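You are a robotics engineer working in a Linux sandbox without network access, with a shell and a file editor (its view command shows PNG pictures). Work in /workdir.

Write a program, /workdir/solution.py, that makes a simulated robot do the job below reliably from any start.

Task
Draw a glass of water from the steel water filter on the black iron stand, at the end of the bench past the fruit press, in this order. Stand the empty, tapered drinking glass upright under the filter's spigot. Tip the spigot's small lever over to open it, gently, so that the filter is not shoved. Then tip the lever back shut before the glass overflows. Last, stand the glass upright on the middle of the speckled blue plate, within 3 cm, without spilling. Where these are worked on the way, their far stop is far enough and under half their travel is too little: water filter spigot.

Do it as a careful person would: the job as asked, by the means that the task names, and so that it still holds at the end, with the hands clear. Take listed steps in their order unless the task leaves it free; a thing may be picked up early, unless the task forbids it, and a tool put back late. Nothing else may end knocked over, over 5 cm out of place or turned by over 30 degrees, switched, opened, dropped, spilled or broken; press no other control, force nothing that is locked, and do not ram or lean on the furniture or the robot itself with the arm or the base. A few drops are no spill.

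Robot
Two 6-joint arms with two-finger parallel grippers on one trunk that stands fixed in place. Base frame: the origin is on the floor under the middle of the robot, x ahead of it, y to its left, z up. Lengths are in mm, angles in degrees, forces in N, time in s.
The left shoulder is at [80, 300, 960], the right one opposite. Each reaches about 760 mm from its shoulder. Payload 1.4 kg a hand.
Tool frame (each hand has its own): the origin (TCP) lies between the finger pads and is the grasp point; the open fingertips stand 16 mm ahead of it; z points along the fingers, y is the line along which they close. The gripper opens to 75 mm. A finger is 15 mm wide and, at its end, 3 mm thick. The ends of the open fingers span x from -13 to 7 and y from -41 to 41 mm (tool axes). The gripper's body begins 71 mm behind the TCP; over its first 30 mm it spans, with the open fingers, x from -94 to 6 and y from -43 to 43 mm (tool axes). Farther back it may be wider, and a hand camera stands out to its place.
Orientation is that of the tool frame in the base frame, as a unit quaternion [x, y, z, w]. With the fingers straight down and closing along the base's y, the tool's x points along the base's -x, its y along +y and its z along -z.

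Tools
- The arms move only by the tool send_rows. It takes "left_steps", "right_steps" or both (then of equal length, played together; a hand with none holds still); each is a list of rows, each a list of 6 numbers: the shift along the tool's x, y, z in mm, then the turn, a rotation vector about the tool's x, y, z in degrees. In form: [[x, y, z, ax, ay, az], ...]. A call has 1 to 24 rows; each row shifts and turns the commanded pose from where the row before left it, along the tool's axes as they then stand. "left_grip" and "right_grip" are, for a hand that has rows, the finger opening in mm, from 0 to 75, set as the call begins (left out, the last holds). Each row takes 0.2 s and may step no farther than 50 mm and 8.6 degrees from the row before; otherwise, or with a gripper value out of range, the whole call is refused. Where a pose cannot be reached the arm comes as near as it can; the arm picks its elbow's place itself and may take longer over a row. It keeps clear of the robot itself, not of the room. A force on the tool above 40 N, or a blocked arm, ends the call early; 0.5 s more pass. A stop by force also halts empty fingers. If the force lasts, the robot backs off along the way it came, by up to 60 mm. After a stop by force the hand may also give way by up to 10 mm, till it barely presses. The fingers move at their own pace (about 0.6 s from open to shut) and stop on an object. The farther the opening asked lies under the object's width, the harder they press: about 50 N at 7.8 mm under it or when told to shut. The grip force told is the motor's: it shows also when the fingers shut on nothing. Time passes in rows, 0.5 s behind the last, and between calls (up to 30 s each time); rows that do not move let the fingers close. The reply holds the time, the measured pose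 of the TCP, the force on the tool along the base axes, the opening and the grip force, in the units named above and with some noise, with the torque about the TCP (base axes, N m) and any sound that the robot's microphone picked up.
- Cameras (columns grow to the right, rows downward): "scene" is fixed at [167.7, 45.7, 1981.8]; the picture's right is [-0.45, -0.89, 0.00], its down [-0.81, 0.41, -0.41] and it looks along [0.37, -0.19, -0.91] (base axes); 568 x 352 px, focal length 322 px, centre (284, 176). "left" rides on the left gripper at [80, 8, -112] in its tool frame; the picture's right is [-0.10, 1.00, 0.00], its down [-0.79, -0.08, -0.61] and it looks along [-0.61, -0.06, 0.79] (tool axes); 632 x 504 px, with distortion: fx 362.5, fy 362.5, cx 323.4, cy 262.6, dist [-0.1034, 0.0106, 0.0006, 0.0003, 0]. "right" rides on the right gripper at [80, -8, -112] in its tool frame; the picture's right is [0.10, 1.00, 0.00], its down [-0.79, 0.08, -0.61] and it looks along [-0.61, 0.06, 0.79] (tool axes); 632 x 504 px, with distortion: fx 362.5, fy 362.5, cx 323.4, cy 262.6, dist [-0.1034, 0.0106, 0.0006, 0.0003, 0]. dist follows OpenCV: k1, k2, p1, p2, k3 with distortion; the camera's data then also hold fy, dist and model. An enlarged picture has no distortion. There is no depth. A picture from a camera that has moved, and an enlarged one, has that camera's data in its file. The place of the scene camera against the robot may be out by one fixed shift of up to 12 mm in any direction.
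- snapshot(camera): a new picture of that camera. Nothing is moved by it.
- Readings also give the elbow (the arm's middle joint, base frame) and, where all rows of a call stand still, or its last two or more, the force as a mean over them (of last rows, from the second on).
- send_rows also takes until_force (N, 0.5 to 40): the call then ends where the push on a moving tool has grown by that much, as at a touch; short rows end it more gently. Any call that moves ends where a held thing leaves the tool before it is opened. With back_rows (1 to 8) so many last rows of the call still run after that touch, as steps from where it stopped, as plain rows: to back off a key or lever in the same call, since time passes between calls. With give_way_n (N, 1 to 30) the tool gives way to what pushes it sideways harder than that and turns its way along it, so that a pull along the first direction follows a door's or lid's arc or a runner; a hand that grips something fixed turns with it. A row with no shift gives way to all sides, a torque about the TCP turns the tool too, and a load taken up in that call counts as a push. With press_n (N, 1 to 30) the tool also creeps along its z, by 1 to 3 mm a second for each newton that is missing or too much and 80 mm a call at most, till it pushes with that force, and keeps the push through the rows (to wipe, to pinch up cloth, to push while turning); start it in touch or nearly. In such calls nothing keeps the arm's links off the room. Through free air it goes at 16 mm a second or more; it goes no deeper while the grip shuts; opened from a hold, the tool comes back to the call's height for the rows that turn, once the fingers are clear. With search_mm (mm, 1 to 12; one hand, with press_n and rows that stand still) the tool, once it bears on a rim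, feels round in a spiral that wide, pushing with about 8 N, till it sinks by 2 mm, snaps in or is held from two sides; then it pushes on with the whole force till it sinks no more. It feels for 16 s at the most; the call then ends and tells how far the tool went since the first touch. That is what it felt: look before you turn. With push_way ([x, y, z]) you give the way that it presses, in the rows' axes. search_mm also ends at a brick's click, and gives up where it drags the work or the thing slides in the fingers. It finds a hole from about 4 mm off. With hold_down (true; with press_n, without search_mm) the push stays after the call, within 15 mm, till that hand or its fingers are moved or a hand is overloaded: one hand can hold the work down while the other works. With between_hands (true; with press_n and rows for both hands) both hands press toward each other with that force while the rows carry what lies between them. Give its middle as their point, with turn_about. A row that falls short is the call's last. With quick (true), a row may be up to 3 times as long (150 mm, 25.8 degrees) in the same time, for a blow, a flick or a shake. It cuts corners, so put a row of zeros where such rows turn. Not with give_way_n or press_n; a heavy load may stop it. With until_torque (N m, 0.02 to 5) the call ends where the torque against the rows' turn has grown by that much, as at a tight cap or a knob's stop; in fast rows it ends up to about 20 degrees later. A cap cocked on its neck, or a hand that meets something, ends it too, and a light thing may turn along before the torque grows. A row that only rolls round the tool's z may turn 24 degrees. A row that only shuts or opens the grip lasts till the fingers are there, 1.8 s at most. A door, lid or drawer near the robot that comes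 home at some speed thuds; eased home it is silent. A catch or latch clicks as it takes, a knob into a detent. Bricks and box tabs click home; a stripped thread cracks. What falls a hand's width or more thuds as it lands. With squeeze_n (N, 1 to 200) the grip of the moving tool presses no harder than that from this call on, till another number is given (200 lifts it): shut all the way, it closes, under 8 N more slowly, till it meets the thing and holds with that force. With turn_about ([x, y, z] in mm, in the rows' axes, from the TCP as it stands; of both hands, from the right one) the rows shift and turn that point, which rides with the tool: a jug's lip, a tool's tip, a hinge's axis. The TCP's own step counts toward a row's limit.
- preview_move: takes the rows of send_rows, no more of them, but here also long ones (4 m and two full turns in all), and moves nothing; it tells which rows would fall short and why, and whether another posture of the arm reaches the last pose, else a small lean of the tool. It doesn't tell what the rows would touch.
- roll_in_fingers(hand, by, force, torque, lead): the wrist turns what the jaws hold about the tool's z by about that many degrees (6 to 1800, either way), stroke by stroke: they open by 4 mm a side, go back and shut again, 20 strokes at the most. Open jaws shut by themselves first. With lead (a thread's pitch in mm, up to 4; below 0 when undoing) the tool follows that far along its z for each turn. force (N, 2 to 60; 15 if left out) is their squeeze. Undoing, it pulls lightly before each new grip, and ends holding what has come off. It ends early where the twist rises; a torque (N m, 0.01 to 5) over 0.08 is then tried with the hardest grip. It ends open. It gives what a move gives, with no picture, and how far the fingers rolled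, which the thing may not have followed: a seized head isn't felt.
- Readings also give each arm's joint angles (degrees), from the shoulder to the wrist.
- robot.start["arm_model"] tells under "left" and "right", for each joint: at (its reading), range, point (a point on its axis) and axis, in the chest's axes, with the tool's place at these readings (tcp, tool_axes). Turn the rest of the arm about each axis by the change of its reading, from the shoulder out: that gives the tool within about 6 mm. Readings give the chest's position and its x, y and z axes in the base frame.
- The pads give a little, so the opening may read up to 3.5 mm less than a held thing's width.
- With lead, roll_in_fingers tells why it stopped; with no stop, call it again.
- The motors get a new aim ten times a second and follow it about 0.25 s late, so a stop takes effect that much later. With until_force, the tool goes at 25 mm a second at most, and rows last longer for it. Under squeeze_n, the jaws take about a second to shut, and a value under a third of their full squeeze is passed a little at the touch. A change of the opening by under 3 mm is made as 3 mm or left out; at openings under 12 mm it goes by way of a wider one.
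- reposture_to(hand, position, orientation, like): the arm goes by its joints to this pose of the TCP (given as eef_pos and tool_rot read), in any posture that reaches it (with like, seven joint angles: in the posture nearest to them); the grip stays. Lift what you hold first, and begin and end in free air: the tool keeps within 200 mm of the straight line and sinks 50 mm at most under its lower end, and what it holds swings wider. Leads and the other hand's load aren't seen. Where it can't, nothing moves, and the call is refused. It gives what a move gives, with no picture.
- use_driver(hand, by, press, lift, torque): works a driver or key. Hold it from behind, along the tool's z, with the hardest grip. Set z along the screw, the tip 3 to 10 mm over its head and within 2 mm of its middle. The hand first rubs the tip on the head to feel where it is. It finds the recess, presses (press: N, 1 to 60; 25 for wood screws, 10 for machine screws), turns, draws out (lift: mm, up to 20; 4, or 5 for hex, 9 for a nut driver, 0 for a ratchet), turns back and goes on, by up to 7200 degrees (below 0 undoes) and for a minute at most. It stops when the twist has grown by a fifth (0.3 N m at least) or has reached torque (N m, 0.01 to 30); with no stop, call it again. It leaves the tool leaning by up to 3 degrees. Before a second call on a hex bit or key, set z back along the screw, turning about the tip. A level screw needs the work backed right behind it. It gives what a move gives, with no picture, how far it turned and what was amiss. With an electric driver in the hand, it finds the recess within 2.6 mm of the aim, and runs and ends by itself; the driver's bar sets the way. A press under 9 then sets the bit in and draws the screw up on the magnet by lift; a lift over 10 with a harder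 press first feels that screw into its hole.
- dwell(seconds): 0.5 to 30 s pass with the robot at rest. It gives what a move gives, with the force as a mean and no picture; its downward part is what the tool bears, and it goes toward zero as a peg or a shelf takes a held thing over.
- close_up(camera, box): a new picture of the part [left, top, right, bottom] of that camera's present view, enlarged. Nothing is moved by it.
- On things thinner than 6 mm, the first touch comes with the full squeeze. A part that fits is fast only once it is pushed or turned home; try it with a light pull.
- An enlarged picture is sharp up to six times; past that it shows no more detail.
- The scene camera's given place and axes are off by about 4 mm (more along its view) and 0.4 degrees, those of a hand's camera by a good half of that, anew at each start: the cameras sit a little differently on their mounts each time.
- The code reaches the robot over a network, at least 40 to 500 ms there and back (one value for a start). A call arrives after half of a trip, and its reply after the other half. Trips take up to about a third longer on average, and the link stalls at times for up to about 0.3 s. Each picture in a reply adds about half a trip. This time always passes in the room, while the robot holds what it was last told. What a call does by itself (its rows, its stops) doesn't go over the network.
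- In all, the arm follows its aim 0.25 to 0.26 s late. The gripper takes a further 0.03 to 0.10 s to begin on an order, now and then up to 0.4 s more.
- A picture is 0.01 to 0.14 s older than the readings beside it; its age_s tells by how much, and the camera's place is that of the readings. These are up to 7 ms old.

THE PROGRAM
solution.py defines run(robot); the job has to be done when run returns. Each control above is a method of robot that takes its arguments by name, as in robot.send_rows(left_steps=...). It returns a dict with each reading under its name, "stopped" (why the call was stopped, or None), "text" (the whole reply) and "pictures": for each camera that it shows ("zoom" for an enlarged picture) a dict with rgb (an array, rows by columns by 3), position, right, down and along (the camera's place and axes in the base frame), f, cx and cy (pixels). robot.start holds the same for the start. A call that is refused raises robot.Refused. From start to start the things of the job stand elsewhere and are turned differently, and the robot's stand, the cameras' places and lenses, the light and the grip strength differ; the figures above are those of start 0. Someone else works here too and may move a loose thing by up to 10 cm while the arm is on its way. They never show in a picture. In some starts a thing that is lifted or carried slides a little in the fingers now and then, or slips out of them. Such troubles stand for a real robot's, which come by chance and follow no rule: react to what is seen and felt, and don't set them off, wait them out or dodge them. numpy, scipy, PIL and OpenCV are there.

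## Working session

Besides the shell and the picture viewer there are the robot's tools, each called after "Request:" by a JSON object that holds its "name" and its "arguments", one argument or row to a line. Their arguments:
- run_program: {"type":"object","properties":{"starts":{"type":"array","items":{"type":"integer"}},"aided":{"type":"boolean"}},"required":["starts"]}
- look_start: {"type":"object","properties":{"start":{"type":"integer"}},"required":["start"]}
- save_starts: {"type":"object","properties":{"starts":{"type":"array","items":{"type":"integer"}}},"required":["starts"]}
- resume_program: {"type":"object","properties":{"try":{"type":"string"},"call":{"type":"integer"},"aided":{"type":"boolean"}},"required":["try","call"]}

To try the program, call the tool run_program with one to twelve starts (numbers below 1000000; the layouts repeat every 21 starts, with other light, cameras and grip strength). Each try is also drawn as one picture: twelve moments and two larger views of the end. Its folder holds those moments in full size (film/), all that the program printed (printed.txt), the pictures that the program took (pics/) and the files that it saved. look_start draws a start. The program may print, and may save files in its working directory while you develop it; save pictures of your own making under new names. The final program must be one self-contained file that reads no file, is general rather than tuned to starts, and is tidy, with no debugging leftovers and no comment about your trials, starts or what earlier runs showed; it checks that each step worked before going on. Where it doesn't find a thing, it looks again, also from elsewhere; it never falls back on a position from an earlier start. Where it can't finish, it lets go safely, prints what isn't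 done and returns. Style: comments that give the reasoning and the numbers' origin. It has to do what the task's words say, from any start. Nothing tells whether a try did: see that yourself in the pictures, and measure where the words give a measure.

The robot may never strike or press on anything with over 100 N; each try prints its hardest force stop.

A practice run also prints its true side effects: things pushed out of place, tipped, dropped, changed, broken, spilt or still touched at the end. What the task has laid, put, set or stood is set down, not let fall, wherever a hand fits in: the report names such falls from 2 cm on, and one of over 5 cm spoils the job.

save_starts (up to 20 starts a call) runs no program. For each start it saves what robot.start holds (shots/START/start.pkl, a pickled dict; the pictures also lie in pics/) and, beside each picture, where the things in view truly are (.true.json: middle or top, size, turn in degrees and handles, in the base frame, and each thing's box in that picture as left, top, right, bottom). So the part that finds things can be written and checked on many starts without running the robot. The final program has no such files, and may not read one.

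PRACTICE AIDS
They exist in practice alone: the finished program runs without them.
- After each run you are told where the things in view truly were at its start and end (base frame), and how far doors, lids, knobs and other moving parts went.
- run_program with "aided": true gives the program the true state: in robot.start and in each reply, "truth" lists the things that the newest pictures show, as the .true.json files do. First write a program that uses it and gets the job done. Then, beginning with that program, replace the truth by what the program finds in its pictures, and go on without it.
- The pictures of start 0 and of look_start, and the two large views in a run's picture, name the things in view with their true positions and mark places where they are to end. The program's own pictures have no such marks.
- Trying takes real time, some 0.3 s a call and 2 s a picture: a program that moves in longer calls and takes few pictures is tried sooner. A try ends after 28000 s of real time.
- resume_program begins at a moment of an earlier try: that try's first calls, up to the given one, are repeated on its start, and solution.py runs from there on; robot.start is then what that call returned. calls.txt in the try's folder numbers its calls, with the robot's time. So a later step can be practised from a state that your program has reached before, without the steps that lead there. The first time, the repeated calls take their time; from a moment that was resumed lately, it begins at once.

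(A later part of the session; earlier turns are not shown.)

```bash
            raise Trouble("the glass does not stand under the nozzle")
        self.undone = self.undone[-2:]
        hand.reach(*self.at_lever(self.SHUT_PITCH), 5, 2)
        self.pinch(self.SHUT_PITCH)
        again = self.watcher.sight(GLASS, watched, 20)
        if again is None or apart(again, watched) > 15:
            raise Trouble("the glass has been moved from under the spigot")
        gauge = Gauge(self.watcher, watched)

        self.running = self.drawn = True
        opened = self.tip(self.SHUT_PITCH, self.OPEN_PITCH)
        began = hand.time - self.OPENING
        self.pinch(self.OPEN_PITCH)
        self.let_run(gauge, began)
        self.tip(self.OPEN_PITCH, self.SHUT_PITCH)
        self.shut_spigot()

        water = gauge.read()
        print(f"The glass holds about {water:.0f} ml.")
        if not opened and not water:
            self.drawn = False
            raise Trouble("the spigot did not open")
        if water > self.PORTION * 2 / 3:
            self.undone = self.undone[-1:]
        self.dismiss_watcher()
        hand.move(*self.at_lever(0, 100, 5), stride=25, grip=75)
        hand.move(*self.beside(self.glass, self.approach(self.glass), 85, self.GRASP + 10, self.PITCH), stride=25)
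        self.facing = True

    def let_run(self, gauge, began):
        """Wait until the water that runs while the lever is shut will just complete the portion.

        It reckons on from the last good reading, so a gauge that shows nothing leaves it to the clock.
        """
        hand, (when, water), flow = self.hand, (began, 0.0), self.FLOW
        while True:
            asked, reading = hand.time, gauge.read()
            hand.pause(0.5)  # pictures come without the time
            # A reading that has hardly risen is not the water's surface.
            if reading > water + 0.3 * self.FLOW * (asked - when):
                when, water = asked + 0.3 * (hand.time - 0.5 - asked), reading
                flow = max(self.FLOW, water / (when - began))
            left = when + (self.PORTION - water) / flow - self.SHUTTING - hand.time
            if left < hand.time - asked:
                time.sleep(max(left, 0))
                return

    def shut_spigot(self):
        """See from the lever's lean that the spigot is shut, and work it again while it is not."""
        for _ in range(3):
            if not self.running:
                return
            self.hand.move(*self.at_lever(-15, 40, 3), stride=20, grip=34)
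            self.spigot[6] = 0.0
            self.sight_lever(-15, 40)
            self.running = self.spigot[6] > SPIGOT.SHUT + 10
            if self.running:
                self.hand.reach(*self.at_lever(self.OPEN_PITCH), 15, 3)
                self.pinch(self.OPEN_PITCH)
                self.tip(self.OPEN_PITCH, self.SHUT_PITCH)
        if self.running:
            raise Trouble("the spigot does not shut")

    # ------------------------------------------------------------ onto the plate

    def sight_plate(self, slack):
        """Measure the plate with the right hand's camera, around the glass in front of it."""
        state = self.hand.sight(PLATE, self.plate, slack, GLASS.points(self.glass))
        if state is not None:
            self.plate = np.r_[state[:3], 0, 0, 0]
        return state is not None

    def follow_plate(self):
        """Ask the scene camera where the plate now lies; if the arm hides it, the last place stands."""
        state = next(self.overhead.seek(PLATE, self.plate, (120, 120)), self.plate)
        self.plate = np.r_[state[:2], self.bench[2:]]

    def stand_on_plate(self):
        hand = self.hand
        self.find_plate()
        self.find_glass()
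        self.pick()
        on_plate = apart(self.glass, self.plate) < 260
        self.carry(self.glass, self.HIGH if on_plate else self.LOW, stride=6)
        if apart(self.glass, self.spot()) < self.LANE - 15:
            self.carry(self.spot() - self.LANE * level(hand.radial(self.spigot)), self.LOW, stride=12)
        # Stay low for as long as a plate that is moved by 10 cm cannot come in the way.
        way = apart(self.glass, self.plate)
        if way > 300:
            place = self.plate[:3] + (self.glass - self.plate)[:3] * 260 / way
            self.carry(place, self.LOW, hand.radial(place))
        self.carry(self.glass, self.HIGH, stride=8)
        for _ in range(4):
            self.follow_plate()
            yaw = hand.radial(self.plate)
            # From 7 cm short of the middle, the camera sees two thirds of the rim.
            self.carry(self.plate[:3] - 70 * level(yaw), self.HIGH, yaw)
            if self.sight_plate(45):
                break
        else:
            raise Trouble("the hand does not see the plate")
        self.bench[2] = self.plate[2]
        self.carry(self.plate[:3] - 30 * level(yaw), self.HIGH, stride=10)
        if not self.sight_plate(15):
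            raise Trouble("the plate is no longer where the hand was going")
        self.set_down(self.plate[:3] - 6 * level(yaw), PLATE.WELL)

        hand.move(*self.beside(self.glass, yaw, 120, 100, self.PITCH), stride=15)
        self.find_glass()
        if not self.sight_plate(25):
            raise Trouble("the plate is not seen around the glass")
        print(f"The glass stands {apart(self.glass, self.plate):.0f} mm from the plate's middle.")
        # The task allows 30 mm; the rest is kept for the error of this measure.
        if apart(self.glass, self.plate) > 20:
            raise Trouble("the glass is too far from the plate's middle")
        self.undone = self.undone[:-1]


def run(robot):
    job = Job(robot)
    try:
        job.do()
    except Trouble:
        pass  # persist() has told what went wrong, and has got the hands clear
    if job.undone:
        print("Not done:", "; ".join(job.undone) + ".")
E
cat > dev/logger.py <<'E'

import pickle, traceback, time as _time
np.set_printoptions(precision=1,suppress=True,linewidth=200)
class Logged:
    def __init__(s,r): s._r=r; s.start=r.start; s.Refused=r.Refused; s.log=[('start',r.start)]; s.fits=[]; s.lines=[]; s.views={}
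    def __getattr__(s,n):
        f=getattr(s._r,n)
        def g(**k):
            o=f(**k); s.log.append((n,dict(o,call=n,args=k)))
            if 'time' in o:
                ex=[x[:170] for x in o['text'].split('\n') if not x.startswith(('left_','right_','time','chest','right joints','left joints'))]
                side='left' if 'left_steps' in k else 'right'
                tr=''
                t=true(o,'drinking glass')
                if t: tr+=f" glass {t['centre'][:2]} {t['foot_top_z'][0]} {t['tilt']}"
                t=true(o,'water filter spigot')
                if t: tr+=f" lever {t['now']} {t['pivot'][:2]}"
                fn=[f.name for f in traceback.extract_stack() if f.name not in ('g','follow','trace','run','do','persist','<module>','_run_code','_run_module_as_main','run_path','_run_module_code')]
                s.lines.append(f"[{len(s.log)-1}] {o['time']} {'>'.join(fn[-3:])} {side[0]} {o[side+'_eef_pos']} w {o[side+'_grip_width']}{tr} {ex or ''}")
            return o
        return g
def true(l,name):
    t=[t for t in l.get('truth',[]) if t['name']==name]
    return t[0] if t else None
_run=run; _measure=Shape.measure; _look=Camera.look
def look(self,*a,**k):
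    v=_look(self,*a,**k); _R.views[len(_R.log)-1]=(self.name,v); return v
Camera.look=look
def measure(shape,view,guess,slack,spread):
    st,q=_measure(shape,view,guess,slack,spread); l=_R.log[-1][1]; n=type(shape).__name__; tr=''
    t=true(l,{'Glass':'drinking glass','Plate':'dinner plate','Spigot':'water filter spigot'}.get(n,''))
    if t:
        p=np.array(t['pivot']) if n=='Spigot' else np.r_[t['centre'][:2],t['foot_top_z'][0]]
        tr=f"true {p} {t.get('tilt',t.get('now'))} err {st[:3]-p}"
    _R.lines.append(f"  [{len(_R.log)-1}] {l['args'].get('camera')} {n} {st} q {q:.2f} {tr}")
    _R.fits.append((len(_R.log)-1,n,st,q))
    return st,q
Shape.measure=measure
_read=Gauge.read
def read(self):
    v=_read(self); _R.lines.append(f"  [{len(_R.log)-1}] gauge {v:.0f}"); return v
Gauge.read=read
def run(robot):
    global _R
    _R=Logged(robot)
    try: _run(_R)
    finally:
        open("fits.txt","w").write("\n".join(_R.lines)+"\n"); pickle.dump(_R.fits,open('fits.pkl','wb'))
        pickle.dump({i:(n,dict({k:x for k,x in v.__dict__.items() if k!='cues'},rgb=v.rgb.astype('uint8'),clear=v.clear.astype('uint8'))) for i,(n,v) in _R.views.items()},open('views.pkl','wb'))
        pickle.dump([(t,{k:x for k,x in l.items() if k!='pictures' or t=='start'}) for t,l in _R.log],open('log.pkl','wb'))
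E
cat > dev/hx.py <<'E'
import glob,pickle,json,sys
exec(''.join(open(f).read() for f in sorted(glob.glob('/workdir/src/[1-6]*.py'))))
from mont import mont
np.set_printoptions(precision=1,suppress=True,linewidth=200)
def load(i): return pickle.load(open(f'/workdir/shots/{i}/start.pkl','rb'))
def truth(i): return {t['name']:t for t in json.load(open(f'/workdir/shots/{i}/pics/000_scene.true.json'))['things']}
class Fake:
    def __init__(s,start): s.start=start
def true(l,name): return [t for t in l.get('truth',[]) if t['name']==name][0]
def views(run):
    log=pickle.load(open(f'/workdir/runs/{run}/log.pkl','rb')); out=[]
    for i,(n,d) in pickle.load(open(f'/workdir/runs/{run}/views.pkl','rb')).items():
        v=View.__new__(View); v.__dict__.update(d); v.rgb=v.rgb.astype('float32'); v.clear=v.clear.astype('float32'); v.cues={}
        v.i=i; v.cam=n; v.truth=log[i][1].get('truth'); out.append(v)
    return log,out
def drawn(v,g,st,im=None,col=(0,255,0),n=100):
    im=v.rgb[:,:,::-1].astype('uint8').copy() if im is None else im
    w,n=g.outline(v,st,n)
    for u,d in zip(v.project(w@g.points(st)),n):
        cv2.line(im,tuple(np.round(u).astype(int).tolist()),tuple(np.round(u+5*d).astype(int).tolist()),col,1)
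    return im
E
sed -i 's/im\[v.clear<0.5,2\]+=30/im[v.clear<0.5,2]=np.minimum(im[v.clear<0.5,2],225)+30/' dev/fits.py
cat > dev/build.sh <<'E'
cd /workdir; cat src/[1-9]*.py dev/logger.py > solution.py; python -m py_compile solution.py
E
sh dev/build.sh
```

```text
(no output)
```

Request:
{"name": "run_program", "arguments": {
  "starts": [5],
  "aided": true
}}

```text
start 5: the program ran to its end; ended at 164 s after 129 calls; force stops 0; side effects: none; picture: runs/018_start5/film.png
truly, at the start (base frame, mm): drinking glass middle [559.0, -404.0, 968.0], turned 20.0 degrees; spot under the filter spigot top [685.0, -450.0, 910.0], turned -90.0 degrees; water filter spigot middle [690.0, -450.0, 1116.0], turned to -0.0 degrees (shut 0.0, open 50.0); dinner plate middle [608.0, 39.0, 921.0], turned -74.0 degrees; coffee bean jar middle [529.0, 230.0, 960.0], turned 90.0 degrees; mug middle [500.0, 420.0, 954.0], turned 180.0 degrees; fifth bench cabinet drawer middle [644.0, -230.0, 755.0], slid to 0.0 (shut 0.0, open 410.0); fourth bench cabinet top drawer middle [644.0, 510.0, 755.0], slid to 0.0 (shut 0.0, open 410.0); coffee mill crank middle [675.0, 150.0, 1073.0], turned to 0.0 degrees (shut 0.0, open 360.0)
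truly, at the end (base frame, mm): drinking glass middle [607.0, 41.0, 973.0], turned 65.0 degrees; spot under the filter spigot top [685.0, -450.0, 910.0], turned -90.0 degrees; water filter spigot middle [691.0, -451.0, 1116.0], turned to 0.0 degrees (shut 0.0, open 50.0); dinner plate middle [608.0, 39.0, 921.0], turned -74.0 degrees; coffee mill crank middle [675.0, 150.0, 1073.0], turned to 0.0 degrees (shut 0.0, open 360.0); coffee bean jar middle [529.0, 230.0, 960.0], turned 90.0 degrees; mug middle [500.0, 420.0, 954.0], turned 180.0 degrees; fifth bench cabinet drawer middle [644.0, -230.0, 755.0], slid to 0.0 (shut 0.0, open 410.0); mug middle [639.0, 349.0, 954.0], turned 90.0 degrees; dent corn jar middle [529.0, 560.0, 960.0], turned 90.0 degrees; fruit press lever middle [801.0, -120.0, 1276.0], turned to 0.0 degrees (shut 0.0, open 75.0); grain mill crank middle [687.0, 480.0, 1091.0], turned to 0.0 degrees (shut 0.0, open 360.0)
truly, parts that move: water filter spigot turns from 0 (shut) to 50 (open) degrees: -0 at the start, -0 to 50 on the way, 0 at the end; fifth bench cabinet drawer slides from 0 (shut) to 410 (open) mm: 0 at the start, 0 to 0 on the way, 0 at the end; fourth bench cabinet top drawer slides from 0 (shut) to 410 (open) mm: 0 at the start, 0 to 0 on the way, 0 at the end; coffee mill crank turns from 0 (shut) to 360 (open) degrees: 0 at the start, 0 to 0 on the way, 0 at the end; fruit press lever turns from 0 (shut) to 75 (open) degrees: 0 at the start, 0 to 0 on the way, 0 at the end; grain mill crank turns from 0 (shut) to 360 (open) degrees: 0 at the start, 0 to 0 on the way, 0 at the end
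The glass holds about 226 ml.
The glass stands 3 mm from the plate's middle.
```

```bash
cd /workdir && wc -l src/*.py dev/*.py && cat src/10_geometry.py src/20_vision.py
```

```text
   80 src/10_geometry.py
  223 src/20_vision.py
   88 src/30_shapes.py
   56 src/35_camera.py
  206 src/40_arm.py
   31 src/50_gauge.py
  478 src/60_job.py
   55 dev/base.py
    6 dev/calls.py
   18 dev/e1.py
   27 dev/e10.py
   31 dev/e11.py
   27 dev/e12.py
   22 dev/e2.py
   21 dev/e3.py
   28 dev/e4.py
   19 dev/e5.py
    4 dev/e6.py
   27 dev/e7.py
   29 dev/e8.py
   26 dev/e9.py
   11 dev/fits.py
   21 dev/hx.py
   41 dev/kin.py
   50 dev/logger.py
   14 dev/mont.py
   12 dev/show.py
   17 dev/t1.py
   12 dev/t10.py
    9 dev/t11.py
   12 dev/t12.py
   17 dev/t13.py
   13 dev/t14.py
   20 dev/t15.py
    5 dev/t16.py
   17 dev/t17.py
    7 dev/t18.py
   14 dev/t19.py
   15 dev/t2.py
    8 dev/t3.py
   38 dev/t4.py
   26 dev/t5.py
   10 dev/t6.py
   17 dev/t7.py
   41 dev/t8.py
   26 dev/t9.py
 1975 total
import time
from itertools import chain

import cv2
import numpy as np
from scipy.ndimage import gaussian_filter1d
from scipy.spatial.transform import Rotation

UP = np.array([0.0, 0.0, 1.0])


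class Trouble(Exception):
    """A step that cannot be finished; the text says what went wrong."""


class Stopped(Trouble):
    """A move that ended early: a knock, a slip, or a pose out of reach."""


# ---------------------------------------------------------------- geometry

def turn(vector):
    """The rotation matrix of a rotation vector in degrees."""
    return Rotation.from_rotvec(np.radians(vector)).as_matrix()


def turn_vector(matrix):
    """The rotation vector, in degrees, of a rotation matrix."""
    return np.degrees(Rotation.from_matrix(matrix).as_rotvec())


def level(yaw):
    """The level unit vector with this heading."""
    return np.array([np.cos(np.radians(yaw)), np.sin(np.radians(yaw)), 0.0])


def heading(vector):
    return np.degrees(np.arctan2(vector[1], vector[0]))


def apart(one, other):
    """The distance between two places, seen from above."""
    return np.hypot(one[0] - other[0], one[1] - other[1])


def attitude(yaw, pitch):
    """Tool axes for fingers that head along yaw, dip by pitch and close level.

    The camera then hangs below the hand: the wrist cannot roll it on top.
    """
    along = level(yaw) * np.cos(np.radians(pitch)) - UP * np.sin(np.radians(pitch))
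    across = level(yaw + 90)
    return np.column_stack([np.cross(across, along), across, along])


def grid(*axes):
    """All combinations of the given values, one to a row."""
    return np.stack(np.meshgrid(*axes, indexing="ij"), -1).reshape(-1, len(axes))


def span(half, step):
    """Values from about -half to half, with 0 among them."""
    count = int(round(half / step))
    return step * np.arange(-count, count + 1.0)


def ring(radius, height, count=48):
    angle = np.arange(count) * 2 * np.pi / count
    return np.column_stack([radius * np.cos(angle), radius * np.sin(angle), np.full(count, float(height))])


def rounded_box(low, high, radius):
    """Points whose convex hull is a box with rounded edges."""
    corners = grid(*zip(np.add(low, radius), np.subtract(high, radius)))
    outward = np.sign(corners - np.add(low, high) / 2)
    fan = grid((0, 1), (0, 1), (0, 1))[1:]
    fan = fan / np.linalg.norm(fan, axis=1, keepdims=True)
    return (corners[:, None] + radius * outward[:, None] * fan).reshape(-1, 3)


# ---------------------------------------------------------------- pictures

class View:
    """A picture, its camera, and the colour cues that set the things apart.

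    The cues are logarithms and only their steps across an outline count, so
    brightness and colour cast drop out.
    """

    def __init__(self, picture, shift=0.0):
        self.rgb = picture["rgb"].astype(np.float32)
        self.origin = np.array(picture["position"], float) + shift
        self.axes = np.array([picture[key] for key in ("right", "down", "along")], float)
        self.focal = np.array([picture["f"], picture.get("fy") or picture["f"]], float)
        self.centre = np.array([picture["cx"], picture["cy"]], float) - 0.5
        lens = picture.get("dist")
        self.lens = None if lens is None else np.array(lens, float)
        self.size = np.array(self.rgb.shape[1::-1])
        self.clear = np.ones(self.rgb.shape[:2], np.float32)
        self.cues = {}

    def project(self, points):
        local = (np.asarray(points, float) - self.origin) @ self.axes.T
        flat = np.clip(local[..., :2] / np.maximum(local[..., 2:], 1.0), -1.6, 1.6)
        if self.lens is not None:
            k1, k2, p1, p2, k3 = self.lens
            x, y = flat[..., 0], flat[..., 1]
            r2 = x * x + y * y
            gain = 1 + r2 * (k1 + r2 * (k2 + r2 * k3))
            flat = np.stack([x * gain + 2 * p1 * x * y + p2 * (r2 + 2 * x * x),
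                             y * gain + 2 * p2 * x * y + p1 * (r2 + 2 * y * y)], -1)
        return self.centre + self.focal * flat

    def scale(self, point):
        """Pixels to the millimetre at this point."""
        return self.focal[0] / max((point - self.origin) @ self.axes[2], 1.0)

    def hide(self, points):
        """Leave out the part of the picture that this convex body covers."""
        hull = cv2.convexHull(np.round(self.project(points)).astype(np.int32))
        cv2.fillConvexPoly(self.clear, hull, 0.0)

    def cue(self, name, blur):
        """The cue as a picture, blurred by so many pixels."""
        key = name, round(max(blur, 0.5), 1)
        if key not in self.cues:
            # The added grey levels keep the grain of dark pixels from swelling.
            red, green, blue = np.log(cv2.GaussianBlur(self.rgb, (0, 0), key[1]) + 12).transpose(2, 0, 1)
            self.cues[key] = {"teal": green - red, "blue": blue - red,
                              "dark": -np.log(np.exp(red) + np.exp(green))}[name]
        return self.cues[key]

    @staticmethod
    def read(image, pixels):
        """The image's values at these pixels, 0 outside it."""
        maps = pixels.reshape(-1, pixels.shape[-2], 2).astype(np.float32)
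        return cv2.remap(image, maps, None, cv2.INTER_LINEAR).reshape(pixels.shape[:-1])


class Shape:
    """A thing as convex parts, found in pictures by the outline that they make.

    A state is [x, y, z, turn about x, y, z (degrees)], then any joint angle.
    """

    cue = "dark"   # the cue, which is higher inside the outline than outside
    step = 0.3     # a step of the cue that counts in full
    solid = True   # whether the parts hide each other
    middle = 0.0   # the height of its middle over its origin
    size = 100.0   # its greatest extent
    play = (0,)    # degrees by which its heading and its joint may differ from a guess
    enough = 0.7   # the share of the outline that has to show; chance edges give under half

    def parts(self, state):
        raise NotImplementedError

    def points(self, state):
        return np.vstack(self.parts(state)) @ turn(state[3:6]).T + state[:3]

    def loops(self, view, state, pixels):
        """The vertex numbers along each outline, with the inside to the right."""
        first = 0
        for part in self.parts(state):
            hull = cv2.convexHull(pixels[first:first + len(part)].astype(np.float32), returnPoints=False)
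            yield first + np.append(hull, hull[0])
            first += len(part)

    def outline(self, view, state, count):
        """About `count` even samples of the outline.

        Gives each one's weights over the vertices, and its outward normal in the picture.
        """
        pixels = view.project(self.points(state))
        loops = list(self.loops(view, state, pixels))
        sides = [np.diff(pixels[loop], axis=0) for loop in loops]
        lengths = [np.linalg.norm(side, axis=1) + 1e-9 for side in sides]
        spacing = sum(length.sum() for length in lengths) / count
        weights, normals = [], []
        for loop, side, length in zip(loops, sides, lengths):
            ends = np.cumsum(length)
            for at in np.arange(spacing / 2, ends[-1], spacing):
                k = np.searchsorted(ends, at)
                weight = np.zeros(len(pixels))
                weight[loop[k]] = (ends[k] - at) / length[k]
                weight[loop[k + 1]] += 1 - weight[loop[k]]
                normal = np.array([side[k, 1], -side[k, 0]]) / length[k]
                beside = tuple(weight @ pixels + normal * 1.5 * view.scale(state[:3]))
                if not (self.solid and any(cv2.pointPolygonTest(pixels[other].astype(np.float32), beside, False) > 0
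                                           for other in loops if other is not loop)):
                    weights.append(weight)
                    normals.append(normal)
        return np.array(weights).reshape(-1, len(pixels)), np.array(normals).reshape(-1, 2)

    def sweep(self, view, state, shifts, width):
        """Score the outline (-1 to 1) at each shift of the state, comparing `width` mm to both sides of it."""
        weights, normals = self.outline(view, state, 60)
        points = weights @ self.points(state)
        reach = max(width * view.scale(state[:3]), 1.2)
        image = view.cue(self.cue, reach / 2.5)
        scores = []
        for some in np.array_split(shifts, len(shifts) // 4000 + 1):
            pixels = view.project(points + some[:, None])
            inner, outer = pixels - reach * normals, pixels + reach * normals
            seen = np.minimum(view.read(view.clear, inner), view.read(view.clear, outer)) > 0.99
            rise = np.tanh((view.read(image, inner) - view.read(image, outer)) / self.step)
            # A partly hidden outline is judged by what shows, as long as most of it does.
            scores.append((rise * seen).sum(1) / np.maximum(seen.sum(1), 0.7 * max(len(points), 1)))
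        return np.concatenate(scores)

    def search(self, view, state, half, pitch, count):
        """The `count` best (score, state) on the level plane within `half` (x, y) of the state.

        The plane is swept in tiles, because the outline changes with the angle it is seen from.
        """
        cell = grid(span(60, pitch), span(60, pitch), [0.0])
        places, scores = [np.zeros((0, 3))], [np.zeros(0)]
        for tile in state[:3] + grid(span(half[0], 120), span(half[1], 120), [0.0]):
            pixel = view.project(tile + cell)
            if (tile - view.origin) @ view.axes[2] > 100 and ((pixel > 0) & (pixel < view.size)).all(1).any():
                places.append(tile + cell)
                scores.append(self.sweep(view, np.r_[tile, state[3:]], cell, 0.8 * pitch))
        places, scores, best = np.vstack(places), np.concatenate(scores), []
        while len(best) < count and scores.max(initial=0) > 0:
            k = np.argmax(scores)
            best.append((scores[k], np.r_[places[k], state[3:]]))
            scores[np.linalg.norm(places - places[k], axis=1) < 40] = 0
        return best

    def edges(self, view, state, reach):
        """The best edge within `reach` mm of each outline sample.

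        Gives the samples' weights and normals, the edges' pixels and their strengths.
        """
        weights, normals = self.outline(view, state, 160)
        pixels = view.project(weights @ self.points(state))
        scale = view.scale(state[:3])
        reach = max(reach * scale, 1.5)
        soft = max(reach / 4, 0.8)
        offsets = span(reach + 3 * soft, 0.5)
        lines = pixels[:, None] + offsets[:, None] * normals[:, None]
        image = view.cue(self.cue, 0.7)
        # Averaging a little way along the edge tames the grain.
        profile = np.mean([view.read(image, lines + k * scale * normals[:, None, ::-1] * [1, -1])
                           for k in (-1, -0.5, 0, 0.5, 1)], axis=0)
        drop = -gaussian_filter1d(profile, 2 * soft, axis=1, order=1) * 2 * np.hypot(soft, 1) * 2.5 / self.step
        peaks = (drop >= np.roll(drop, 1, 1)) & (drop > np.roll(drop, -1, 1)) & (np.abs(offsets) <= reach)
        best = np.argmax(peaks * np.tanh(drop) * np.exp(-0.5 * (offsets / reach) ** 2), axis=1)
        best, rows = np.clip(best, 1, len(offsets) - 2), np.arange(len(best))
        before, peak, after = (drop[rows, best + k] for k in (-1, 0, 1))
        between = np.clip(0.5 * (after - before) / np.maximum(2 * peak - before - after, 1e-6), -1, 1)
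        seen = view.read(view.clear, lines).min(1) > 0.99
        strength = np.clip(peak, 0, 1) * peaks[rows, best]
        found = pixels + (offsets[best] + 0.5 * between)[:, None] * normals
        return weights[seen], normals[seen], found[seen], strength[seen]

    def fit(self, view, state, prior, spread, reaches):
        """Pull the outline onto the picture's edges, looking less far each round.

        `spread` tells how far each number may stray from `prior`; 0 holds it.
        Gives the state and the share of the outline that has an edge on it.
        """
        state, spread = np.array(state, float), np.array(spread, float)
        free = np.flatnonzero(spread)
        for reach in reaches:
            weights, normals, found, strength = self.edges(view, state, reach)
            if len(found) < 30:
                return state, 0.0
            scale = view.scale(state[:3])
            tolerance = max(reach / 3 * scale, 0.7)

            def misses(trial):
                return ((view.project(weights @ self.points(trial)) - found) * normals).sum(1) / tolerance

            slopes = np.column_stack([(misses(state + 0.05 * np.eye(len(state))[k]) - misses(state)) / 0.05
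                                      for k in free])
            for _ in range(4):
                miss = misses(state)
                trust = strength / (1 + miss ** 2) ** 2
                state[free] -= np.linalg.solve(
                    slopes.T @ (trust[:, None] * slopes) + np.diag(spread[free] ** -2),
                    slopes.T @ (trust * miss) + (state - prior)[free] / spread[free] ** 2)
        on_edge = (np.abs(misses(state)) < 2) & (strength > 0.25)
        return state, on_edge.sum() / max(len(found), 80)

    def measure(self, view, guess, slack, spread):
        """Fit a thing that lies within `slack` mm of the guess, as `fit` does.

        A near miss can lock onto the wrong edges, so it starts twice from each of seven depths.
        """
        pitch = max(self.size / 70, 1.5)
        across = grid(span(slack, pitch), span(slack, pitch), [0.0]) @ view.axes
        reaches, fits = pitch * np.array([2, 1.6, 1.2, 0.9, 0.7, 0.5]), []
        for depth in span(slack, slack / 3):
            state = np.array(guess, float)
            state[:3] += depth * view.axes[2]
            scores = self.sweep(view, state, across, pitch)
            for _ in range(2):
                shift = across[np.argmax(scores)]
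                scores[np.linalg.norm(across - shift, axis=1) < 1.5 * pitch] = -1
                fits.append(self.fit(view, np.r_[state[:3] + shift, state[3:]], guess, spread, reaches))
        return max(fits, key=lambda fit: fit[1])
```

```bash
cd /workdir && cat src/30_shapes.py src/35_camera.py
```

```text
class Fingertips(Shape):
    """The ends of the open fingers, in tool axes, as the right hand's camera sees them."""

    solid = False
    EDGE = np.array([[-24.8, 37.6, -9.5], [-5.6, 37.5, 14.5], [5.4, 37.7, 15.9], [7.0, 39.8, 14.9], [7.0, 44.3, -10.0]])

    def parts(self, state):
        return [self.EDGE, self.EDGE * [1, -1, 1]]

    def loops(self, view, state, pixels):
        return [np.arange(5), np.arange(9, 4, -1)]


class Glass(Shape):
    """The glass, with its origin in the middle of its foot.

    Each wall adds a step of teal to what lies behind it, so there are edges
    along the outline, the rim's lower arc and the inner floor's lower arc.
    """

    cue, step, solid, middle, size = "teal", 0.06, False, 57.0, 140.0
    enough = 0.6
    HEIGHT, RIM, FOOT, WALL, FLOOR = 115.0, 35.5, 28.6, 3.0, 8.0

    def radius(self, height):
        return self.FOOT + (self.RIM - self.FOOT) * height / self.HEIGHT

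    def volume(self, height):
        """The millilitres that it holds up to this height: a cone's frustum."""
        low, high = self.radius(self.FLOOR) - self.WALL, self.radius(height) - self.WALL
        return np.pi * (height - self.FLOOR) * (low ** 2 + low * high + high ** 2) / 3000

    def parts(self, state):
        return [np.vstack([ring(self.FOOT, 0), ring(self.RIM, self.HEIGHT)]),
                ring(self.RIM - self.WALL / 2, self.HEIGHT), ring(self.radius(self.FLOOR) - self.WALL, self.FLOOR)]

    def loops(self, view, state, pixels):
        outline = next(super().loops(view, state, pixels))
        eye = turn(state[3:6]).T @ (view.origin - state[:3])
        if eye[2] > 1.5 * np.hypot(*eye[:2]):  # from steeply above, the arcs merge with the outline
            return [outline]
        near = int(round(heading(eye) / 7.5)) + np.arange(-8, 9)
        rim = near if eye[2] > self.HEIGHT else near[::-1] + 24
        return [outline, 96 + rim % 48, 144 + near[::-1] % 48]

    def plausible(self, view, state):
        """Unlike a mug or a full jar, the glass only tints and dims the bench a little, and evenly."""
        weights, normals = self.outline(view, state, 60)
        edge = view.project(weights @ self.points(state))
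        inner = np.vstack([edge + (edge.mean(0) - edge) * share for share in (0.15, 0.3, 0.55, 0.8)])
        outer = edge + 6 * view.scale(state[:3]) * normals
        teal, blue, dark = (np.median(view.read(view.cue(cue, 0.6), inner)) - np.median(view.read(view.cue(cue, 0.6), outer))
                            for cue in ("teal", "blue", "dark"))
        spread = np.ptp(np.percentile(view.read(view.cue("blue", 0.6), inner), [15, 85]))
        return 0.03 < teal < 0.35 and 0.08 < blue < 0.6 and -0.05 < dark < 0.4 and spread < 0.25


class Plate(Shape):
    """The plate's rim, with the origin on the bench under its middle."""

    cue, step, middle, size = "blue", 0.4, 15.0, 240.0
    enough = 0.55
    RADIUS, HEIGHT, WELL = 112.5, 22.0, 8.0

    def parts(self, state):
        return [np.vstack([ring(self.RADIUS, self.HEIGHT, 96), ring(70, 0)])]


class Spigot(Shape):
    """The spigot: block, nozzle and lever. The origin is the lever's pivot on top of the block.

    Its x runs toward the tank. The state's last number is the lever's lean toward the tank.
    """

    middle, size, play = -7.0, 65.0, (3, 15)
    SHUT, OPEN = -25.0, 25.0
    HEIGHT = 196.0  # of the pivot over the bench, given by the stand
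    BLOCK = rounded_box((-15, -12, -22.5), (35, 12, -0.5), 1.6)
    NOZZLE = np.vstack([ring(6, -22, 20), ring(6, -35.5, 20), ring(5, -36.5, 20)]) - [3.3, 0, 0]
    LEVER = rounded_box((-3, -6, 0), (3, 6, 22), 2.3)

    def parts(self, state):
        return [self.BLOCK, self.NOZZLE, self.LEVER @ turn([0, state[6], 0]).T]


GLASS, PLATE, SPIGOT = Glass(), Plate(), Spigot()


# ---------------------------------------------------------------- the cameras

class Camera:
    """What the scene camera and the hands' cameras have in common."""

    wobble = 0.4  # degrees by which its stated axes may be off

    def __init__(self, robot, name):
        self.robot, self.name = robot, name

    def view(self, picture=None):
        """A picture as a View. Without a picture, it only serves to project."""
        return View(picture or self.robot.start["pictures"][self.name])

    def look(self, point=None, size=None):
        """A new View: the whole picture, or enlarged so that `size` mm around `point` fill its height."""
        if point is None:
            return self.view(self.robot.snapshot(camera=self.name)["pictures"][self.name])
        whole = self.view()
        # Enlarging past six times adds nothing.
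        half = whole.size * np.clip(size * whole.scale(point) / whole.size[1], 1 / 6, 0.98) / 2
        middle = np.clip(whole.project(point), half, whole.size - half)
        box = [int(side) for side in np.r_[middle - half, middle + half]]
        return self.view(self.robot.close_up(camera=self.name, box=box)["pictures"]["zoom"])

    def sight(self, shape, guess, slack, hidden=None):
        """The state of a thing within `slack` mm of the guess, or None if it is not seen there.

        `hidden` holds the corners of something that stands in front of it.
        """
        view = self.look(guess[:3] + shape.middle * UP, shape.size + 2 * slack)
        if hidden is not None:
            view.hide(hidden)
        state, share = shape.measure(view, guess, slack, np.r_[slack, slack, slack, self.wobble, self.wobble, shape.play])
        return state if share >= shape.enough else None


class Overhead(Camera):
    """The scene camera. It tells where things are to a few centimetres, which the hand's camera then refines."""

    def __init__(self, robot):
        super().__init__(robot, "scene")

    def seek(self, shape, around, half):
        """The likely states of a thing within `half` (x, y) of a state, best first."""
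        view = self.look()
        # The steps are about a pixel for the small things, and coarser for the plate's broad rim.
        for _, guess in shape.search(view, around, half, 8 if shape is PLATE else 3, 8 if shape is GLASS else 4):
            if shape is not GLASS:
                guess = self.sight(shape, guess, 20)
            elif not GLASS.plausible(view, guess):  # from above it is too faint to be fitted
                guess = None
            if guess is not None:
                yield guess
```

```bash
cd /workdir && cat src/40_arm.py src/50_gauge.py
```

```text
# ---------------------------------------------------------------- the arms

def legs(rows):
    """Shares (0 to 1) of a way that would take so many rows at full pace, eased and split into calls."""
    # A half cosine peaks at 1.57 times its mean pace; a call has 24 rows at most.
    rows = max(1.6 * rows, 2)
    calls = int(np.ceil(rows / 24))
    ease = (1 - np.cos(np.linspace(0, np.pi, int(np.ceil(rows / calls)) + 1)[1:])) / 2
    return [(call + ease) / calls for call in range(calls)]


class Arm(Camera):
    """One arm and its camera.

    The joints are soft, so the command has to lead the place that is meant:
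    aim = plan + drag + sag, joint by joint. Drag is friction, and follows the
    way a joint last turned. Sag is mostly load, and is learnt after each free move.
    The wrist also stands some degrees off its readings. That bias is learnt from
    how upright things seem to lean, and `place` and `axes` are corrected for it.
    """

    wobble = 3.0
    JOINTS = [0, 1, 3, 4, 5, 6]  # the third reading belongs to no joint
    # Degrees of lead that friction takes; on the low side, so that corrections do not overshoot.
    FRICTION = np.array([0.2, 0.45, 0.45, 0.35, 0.2, 0.2])

    def __init__(self, robot, name):
        super().__init__(robot, name)
        start = robot.start
        model, chest = start["arm_model"][name], np.array(start["chest position"])
        self.zero = np.array(model["at"])[self.JOINTS]
        self.limits = np.array(model["range"])[self.JOINTS]
        self.pivots = np.array(model["point"])[self.JOINTS] + chest
        self.axles = np.array(model["axis"])[self.JOINTS]
        self.home = np.array(model["tcp"]) + chest, Rotation.from_matrix(np.array(model["tool_axes"]).T).as_matrix()
        self.bias, self.clicks = np.zeros(6), 0
        self.note(start)
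        self.forget_lead()
        # The camera on its mount, in tool axes; calibrate() finds the mount's error.
        self.camera = self.shifted(start["pictures"][name], self.read, (np.zeros(3), np.eye(3)))
        self.mount = np.zeros(3)

    def note(self, reply):
        """Take in the readings of a reply."""
        self.time, self.opening = reply["time"], reply[self.name + "_grip_width"]
        self.clicks += "click" in reply.get("text", "")
        self.read = np.array(reply[self.name + "_eef_pos"]), Rotation.from_quat(reply[self.name + "_tool_rot"]).as_matrix()
        # The model is some millimetres off, so take the angles that put its tool just where the tool is read.
        angles = np.array(reply[self.name + "_joint angles"])[self.JOINTS]
        solved = self.solve(*self.read, angles)
        self.angles = (angles if solved is None else solved) + self.bias
        self.place, self.axes, _ = self.forward(self.angles)

    def forget_lead(self):
        """Start afresh from a command that lies where the tool is, as it does after a stop."""
        self.aim, self.plan, self.drag, self.sag = self.read, self.angles, np.zeros(6), np.zeros(6)

    def forward(self, angles):
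        """The tool's place and axes at these joint angles, and their slopes per degree."""
        rotation, offset, pivots, axles = np.eye(3), np.zeros(3), [], []
        for pivot, axle, joint in zip(self.pivots, self.axles, turn(self.axles * (angles - self.zero)[:, None])):
            pivots.append(rotation @ pivot + offset)
            axles.append(rotation @ axle)
            offset = offset + rotation @ (pivot - joint @ pivot)
            rotation = rotation @ joint
        place = rotation @ self.home[0] + offset
        slopes = np.vstack([np.radians(np.cross(axles, place - np.array(pivots))).T, np.array(axles).T])
        return place, rotation @ self.home[1], slopes

    def solve(self, place, axes, near=None):
        """Joint angles within their limits that reach this pose, or None."""
        angles = self.angles if near is None else near
        for _ in range(40):
            now, now_axes, slopes = self.forward(angles)
            error = np.r_[place - now, turn_vector(axes @ now_axes.T)]
            if np.abs(error).max() < 0.02:
                return angles
            change = np.linalg.solve(slopes.T @ slopes + 1e-3 * np.eye(6), slopes.T @ error)
            angles = np.clip(angles + change * min(1, 20 / np.abs(change).max()), *self.limits.T)
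        return None

    def radial(self, place):
        """The heading from the shoulder to a place: the one in which the arm reaches farthest."""
        return heading(place[:3] - self.pivots[0])

    def follow(self, path, free=True, grip=None, **options):
        """Send the joints along a path, a row to each posture. `free` says that nothing is touched.

        Raises Stopped if the call ends early.
        """
        rows = []
        for angles in path:
            self.drag = np.clip(self.drag + 4 * (angles - self.plan), -self.FRICTION, self.FRICTION)
            place, axes = self.aim
            self.plan, self.aim = angles, self.forward(angles + self.drag + self.sag - self.bias)[:2]
            rows.append(np.r_[axes.T @ (self.aim[0] - place), turn_vector(axes.T @ self.aim[1])].tolist())
        if grip is not None:
            options[self.name + "_grip"] = float(grip)
        reply = self.robot.send_rows(**{self.name + "_steps": rows}, **options)
        self.note(reply)
        if reply["stopped"] or "out of reach" in reply["text"]:
            self.forget_lead()
            raise Stopped(reply["stopped"] or "a pose is out of reach")
        if free:
            self.plan, self.sag = self.angles, self.sag + self.plan - self.angles

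    def trace(self, pose, rows, **options):
        """Follow pose(t) for t from 0 to 1, which would take so many rows at full pace."""
        path = [self.plan]
        for t in np.concatenate(legs(rows)):
            path.append(self.solve(*pose(t), path[-1]))
            if path[-1] is None:
                raise Stopped("a pose is out of reach")
        for leg in np.split(np.array(path[1:]), len(legs(rows))):
            self.follow(leg, **options)

    def move(self, place, axes=None, stride=30.0, **options):
        """Go straight to a pose, at most `stride` mm and 6 degrees a row; the lead has to fit in a row too."""
        start, start_axes, _ = self.forward(self.plan)
        twist = np.zeros(3) if axes is None else turn_vector(axes @ start_axes.T)
        self.trace(lambda t: (start + (place - start) * t, turn(twist * t) @ start_axes),
                   max(np.linalg.norm(place - start) / stride, np.linalg.norm(twist) / 6), **options)

    def reach(self, place, axes, stride, tolerance):
        """Go straight to a pose, and correct until the reading is within `tolerance` mm of it."""
        for _ in range(5):
            self.move(place, axes, stride)
            if np.linalg.norm(place - self.place) < tolerance:
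                break

    def swing(self, place, axes):
        """Go through free air by turning the joints evenly, which keeps them inside their limits."""
        start, goal = self.plan, self.solve(place, axes)
        if goal is None:
            raise Stopped("a pose is out of reach")
        rates = [self.forward(start + (goal - start) * t)[2] @ (goal - start) for t in np.linspace(0, 1, 7)]
        for leg in legs(max(max(np.linalg.norm(rate[:3]) / 38, np.linalg.norm(rate[3:]) / 6) for rate in rates)):
            self.follow([start + (goal - start) * t for t in leg])

    def rise(self, height):
        """Go straight up to a height. A hand that hangs down tips outward meanwhile, to spare the wrist's limit."""
        if self.place[2] < height:
            tip = -35 * level(self.radial(self.place) + 90) * (self.axes[2, 2] < -0.95)
            self.move(np.r_[self.place[:2], height], turn(tip) @ self.axes)

    def grip(self, opening, squeeze=200):
        """Set the fingers and wait until they are there."""
        self.follow([self.plan], free=False, grip=opening, squeeze_n=squeeze)

    def pause(self, seconds):
        self.note(self.robot.dwell(seconds=seconds))

    @staticmethod
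    def shifted(picture, old, new):
        """A picture's camera data, carried along from one pose (place, axes) of the tool to another."""
        rotation = new[1] @ old[1].T
        return dict(picture, position=new[0] + rotation @ (np.array(picture["position"]) - old[0]),
                    **{key: rotation @ picture[key] for key in ("right", "down", "along")})

    def calibrate(self):
        """Find the camera's mount error from where the first picture shows the open fingertips."""
        view, tips = View(self.camera), Fingertips()
        shifts = grid(span(6, 1.2), span(6, 1.2), span(15, 2.5)) @ view.axes
        state = np.r_[shifts[np.argmax(tips.sweep(view, np.zeros(6), shifts, 1.0))], 0, 0, 0]
        state, share = tips.fit(view, state, np.zeros(6), [4, 4, 4, 0, 0, 0.2], (2, 1, 0.6))
        if share > tips.enough:
            self.mount = -state[:3]

    def view(self, picture=None):
        """A picture of this hand's camera as a View, with the hand itself left out."""
        taken_at = self.read if picture else (np.zeros(3), np.eye(3))
        view = View(self.shifted(picture or self.camera, taken_at, (self.place, self.axes)), self.axes @ self.mount)
        # The gripper's parts in tool axes, with a millimetre or two to spare.
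        finger = np.array([[8, -0.5, 17], [-7, -0.5, 16], [-26, -0.5, -9], [-80, -0.5, -70], [8, -0.5, -70],
                           [8, 4, 16], [8, 23, -56], [8, 23, -70]]) + [0, self.opening / 2, 0]
        rack = grid((-20, 8), np.array([-23, 35]) - self.opening / 2, (-61, -70))
        rail = grid((-94, 7), (-50, 50), (-70, -90))
        for part in (finger, finger * [1, -1, 1], rack, rail):
            view.hide(self.place + part @ self.axes.T)
        return view

    def sight_standing(self, shape, guess, slack):
        """Sight a thing that stands upright, and put its seeming lean down to the wrist's bias."""
        state = self.sight(shape, np.r_[guess[:3], 0, 0, guess[5:]], slack)
        if state is None:
            return None
        place, axes, slopes = self.forward(self.angles)
        change = np.r_[0, 0, 0, -np.linalg.pinv(slopes[3:5, 3:]) @ state[3:5]]
        self.bias, self.angles, self.plan = self.bias + change, self.angles + change, self.plan + change
        self.place, self.axes, _ = self.forward(self.angles)
        return np.r_[self.place + self.axes @ axes.T @ (state[:3] - place), 0, 0, state[5:]]

    def seek(self, shape, around, half):
        """The state of a standing thing within `half` (x, y) of a state, or None.

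        Three heights are tried, for the hand's own height is not sure.
        """
        view = self.look()
        found = [hit for rise in (0, -20, 20) for hit in shape.search(view, around + rise * np.eye(len(around))[2], half, 5, 2)]
        for _, guess in sorted(found, key=lambda hit: -hit[0])[:4]:
            state = self.sight_standing(shape, guess, 25)
            if state is not None:
                return state
        return None


# ---------------------------------------------------------------- the water

class Gauge:
    """Reads the water in the glass from the side, through a camera that stands still.

    Water makes the glass paler up to its surface. Taking off the picture of the
    empty glass removes the background, and a step along the height is not
    upset by a change of exposure.
    """

    HEIGHTS = np.arange(Glass.FLOOR, Glass.HEIGHT - 1)
    WINDOW = 8      # mm that are compared below and above the surface
    LEAST = 0.06    # water gives a step of over 0.1 in log brightness, a moving shadow about a third of that

    def __init__(self, camera, glass):
        self.camera, self.glass = camera, glass
        self.empty = self.profile()

    def profile(self):
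        """The brightness up the middle of the glass. The median drops glints."""
        view = self.camera.look(self.glass[:3] + GLASS.middle * UP, 1.3 * GLASS.size)
        across = np.outer(span(18, 1.5), level(heading(self.glass[:3] - view.origin) + 90))
        points = self.glass[:3] + self.HEIGHTS[:, None, None] * UP + across
        return -np.median(view.read(view.cue("dark", 1.0), view.project(points)), axis=1)

    def read(self):
        """The millilitres in the glass, or 0 if no surface shows."""
        steps = np.convolve(self.profile() - self.empty, np.repeat([-1, 1], self.WINDOW), "valid") / self.WINDOW
        return GLASS.volume(self.HEIGHTS[np.argmax(steps) + self.WINDOW]) if steps.max() > self.LEAST else 0.0
```

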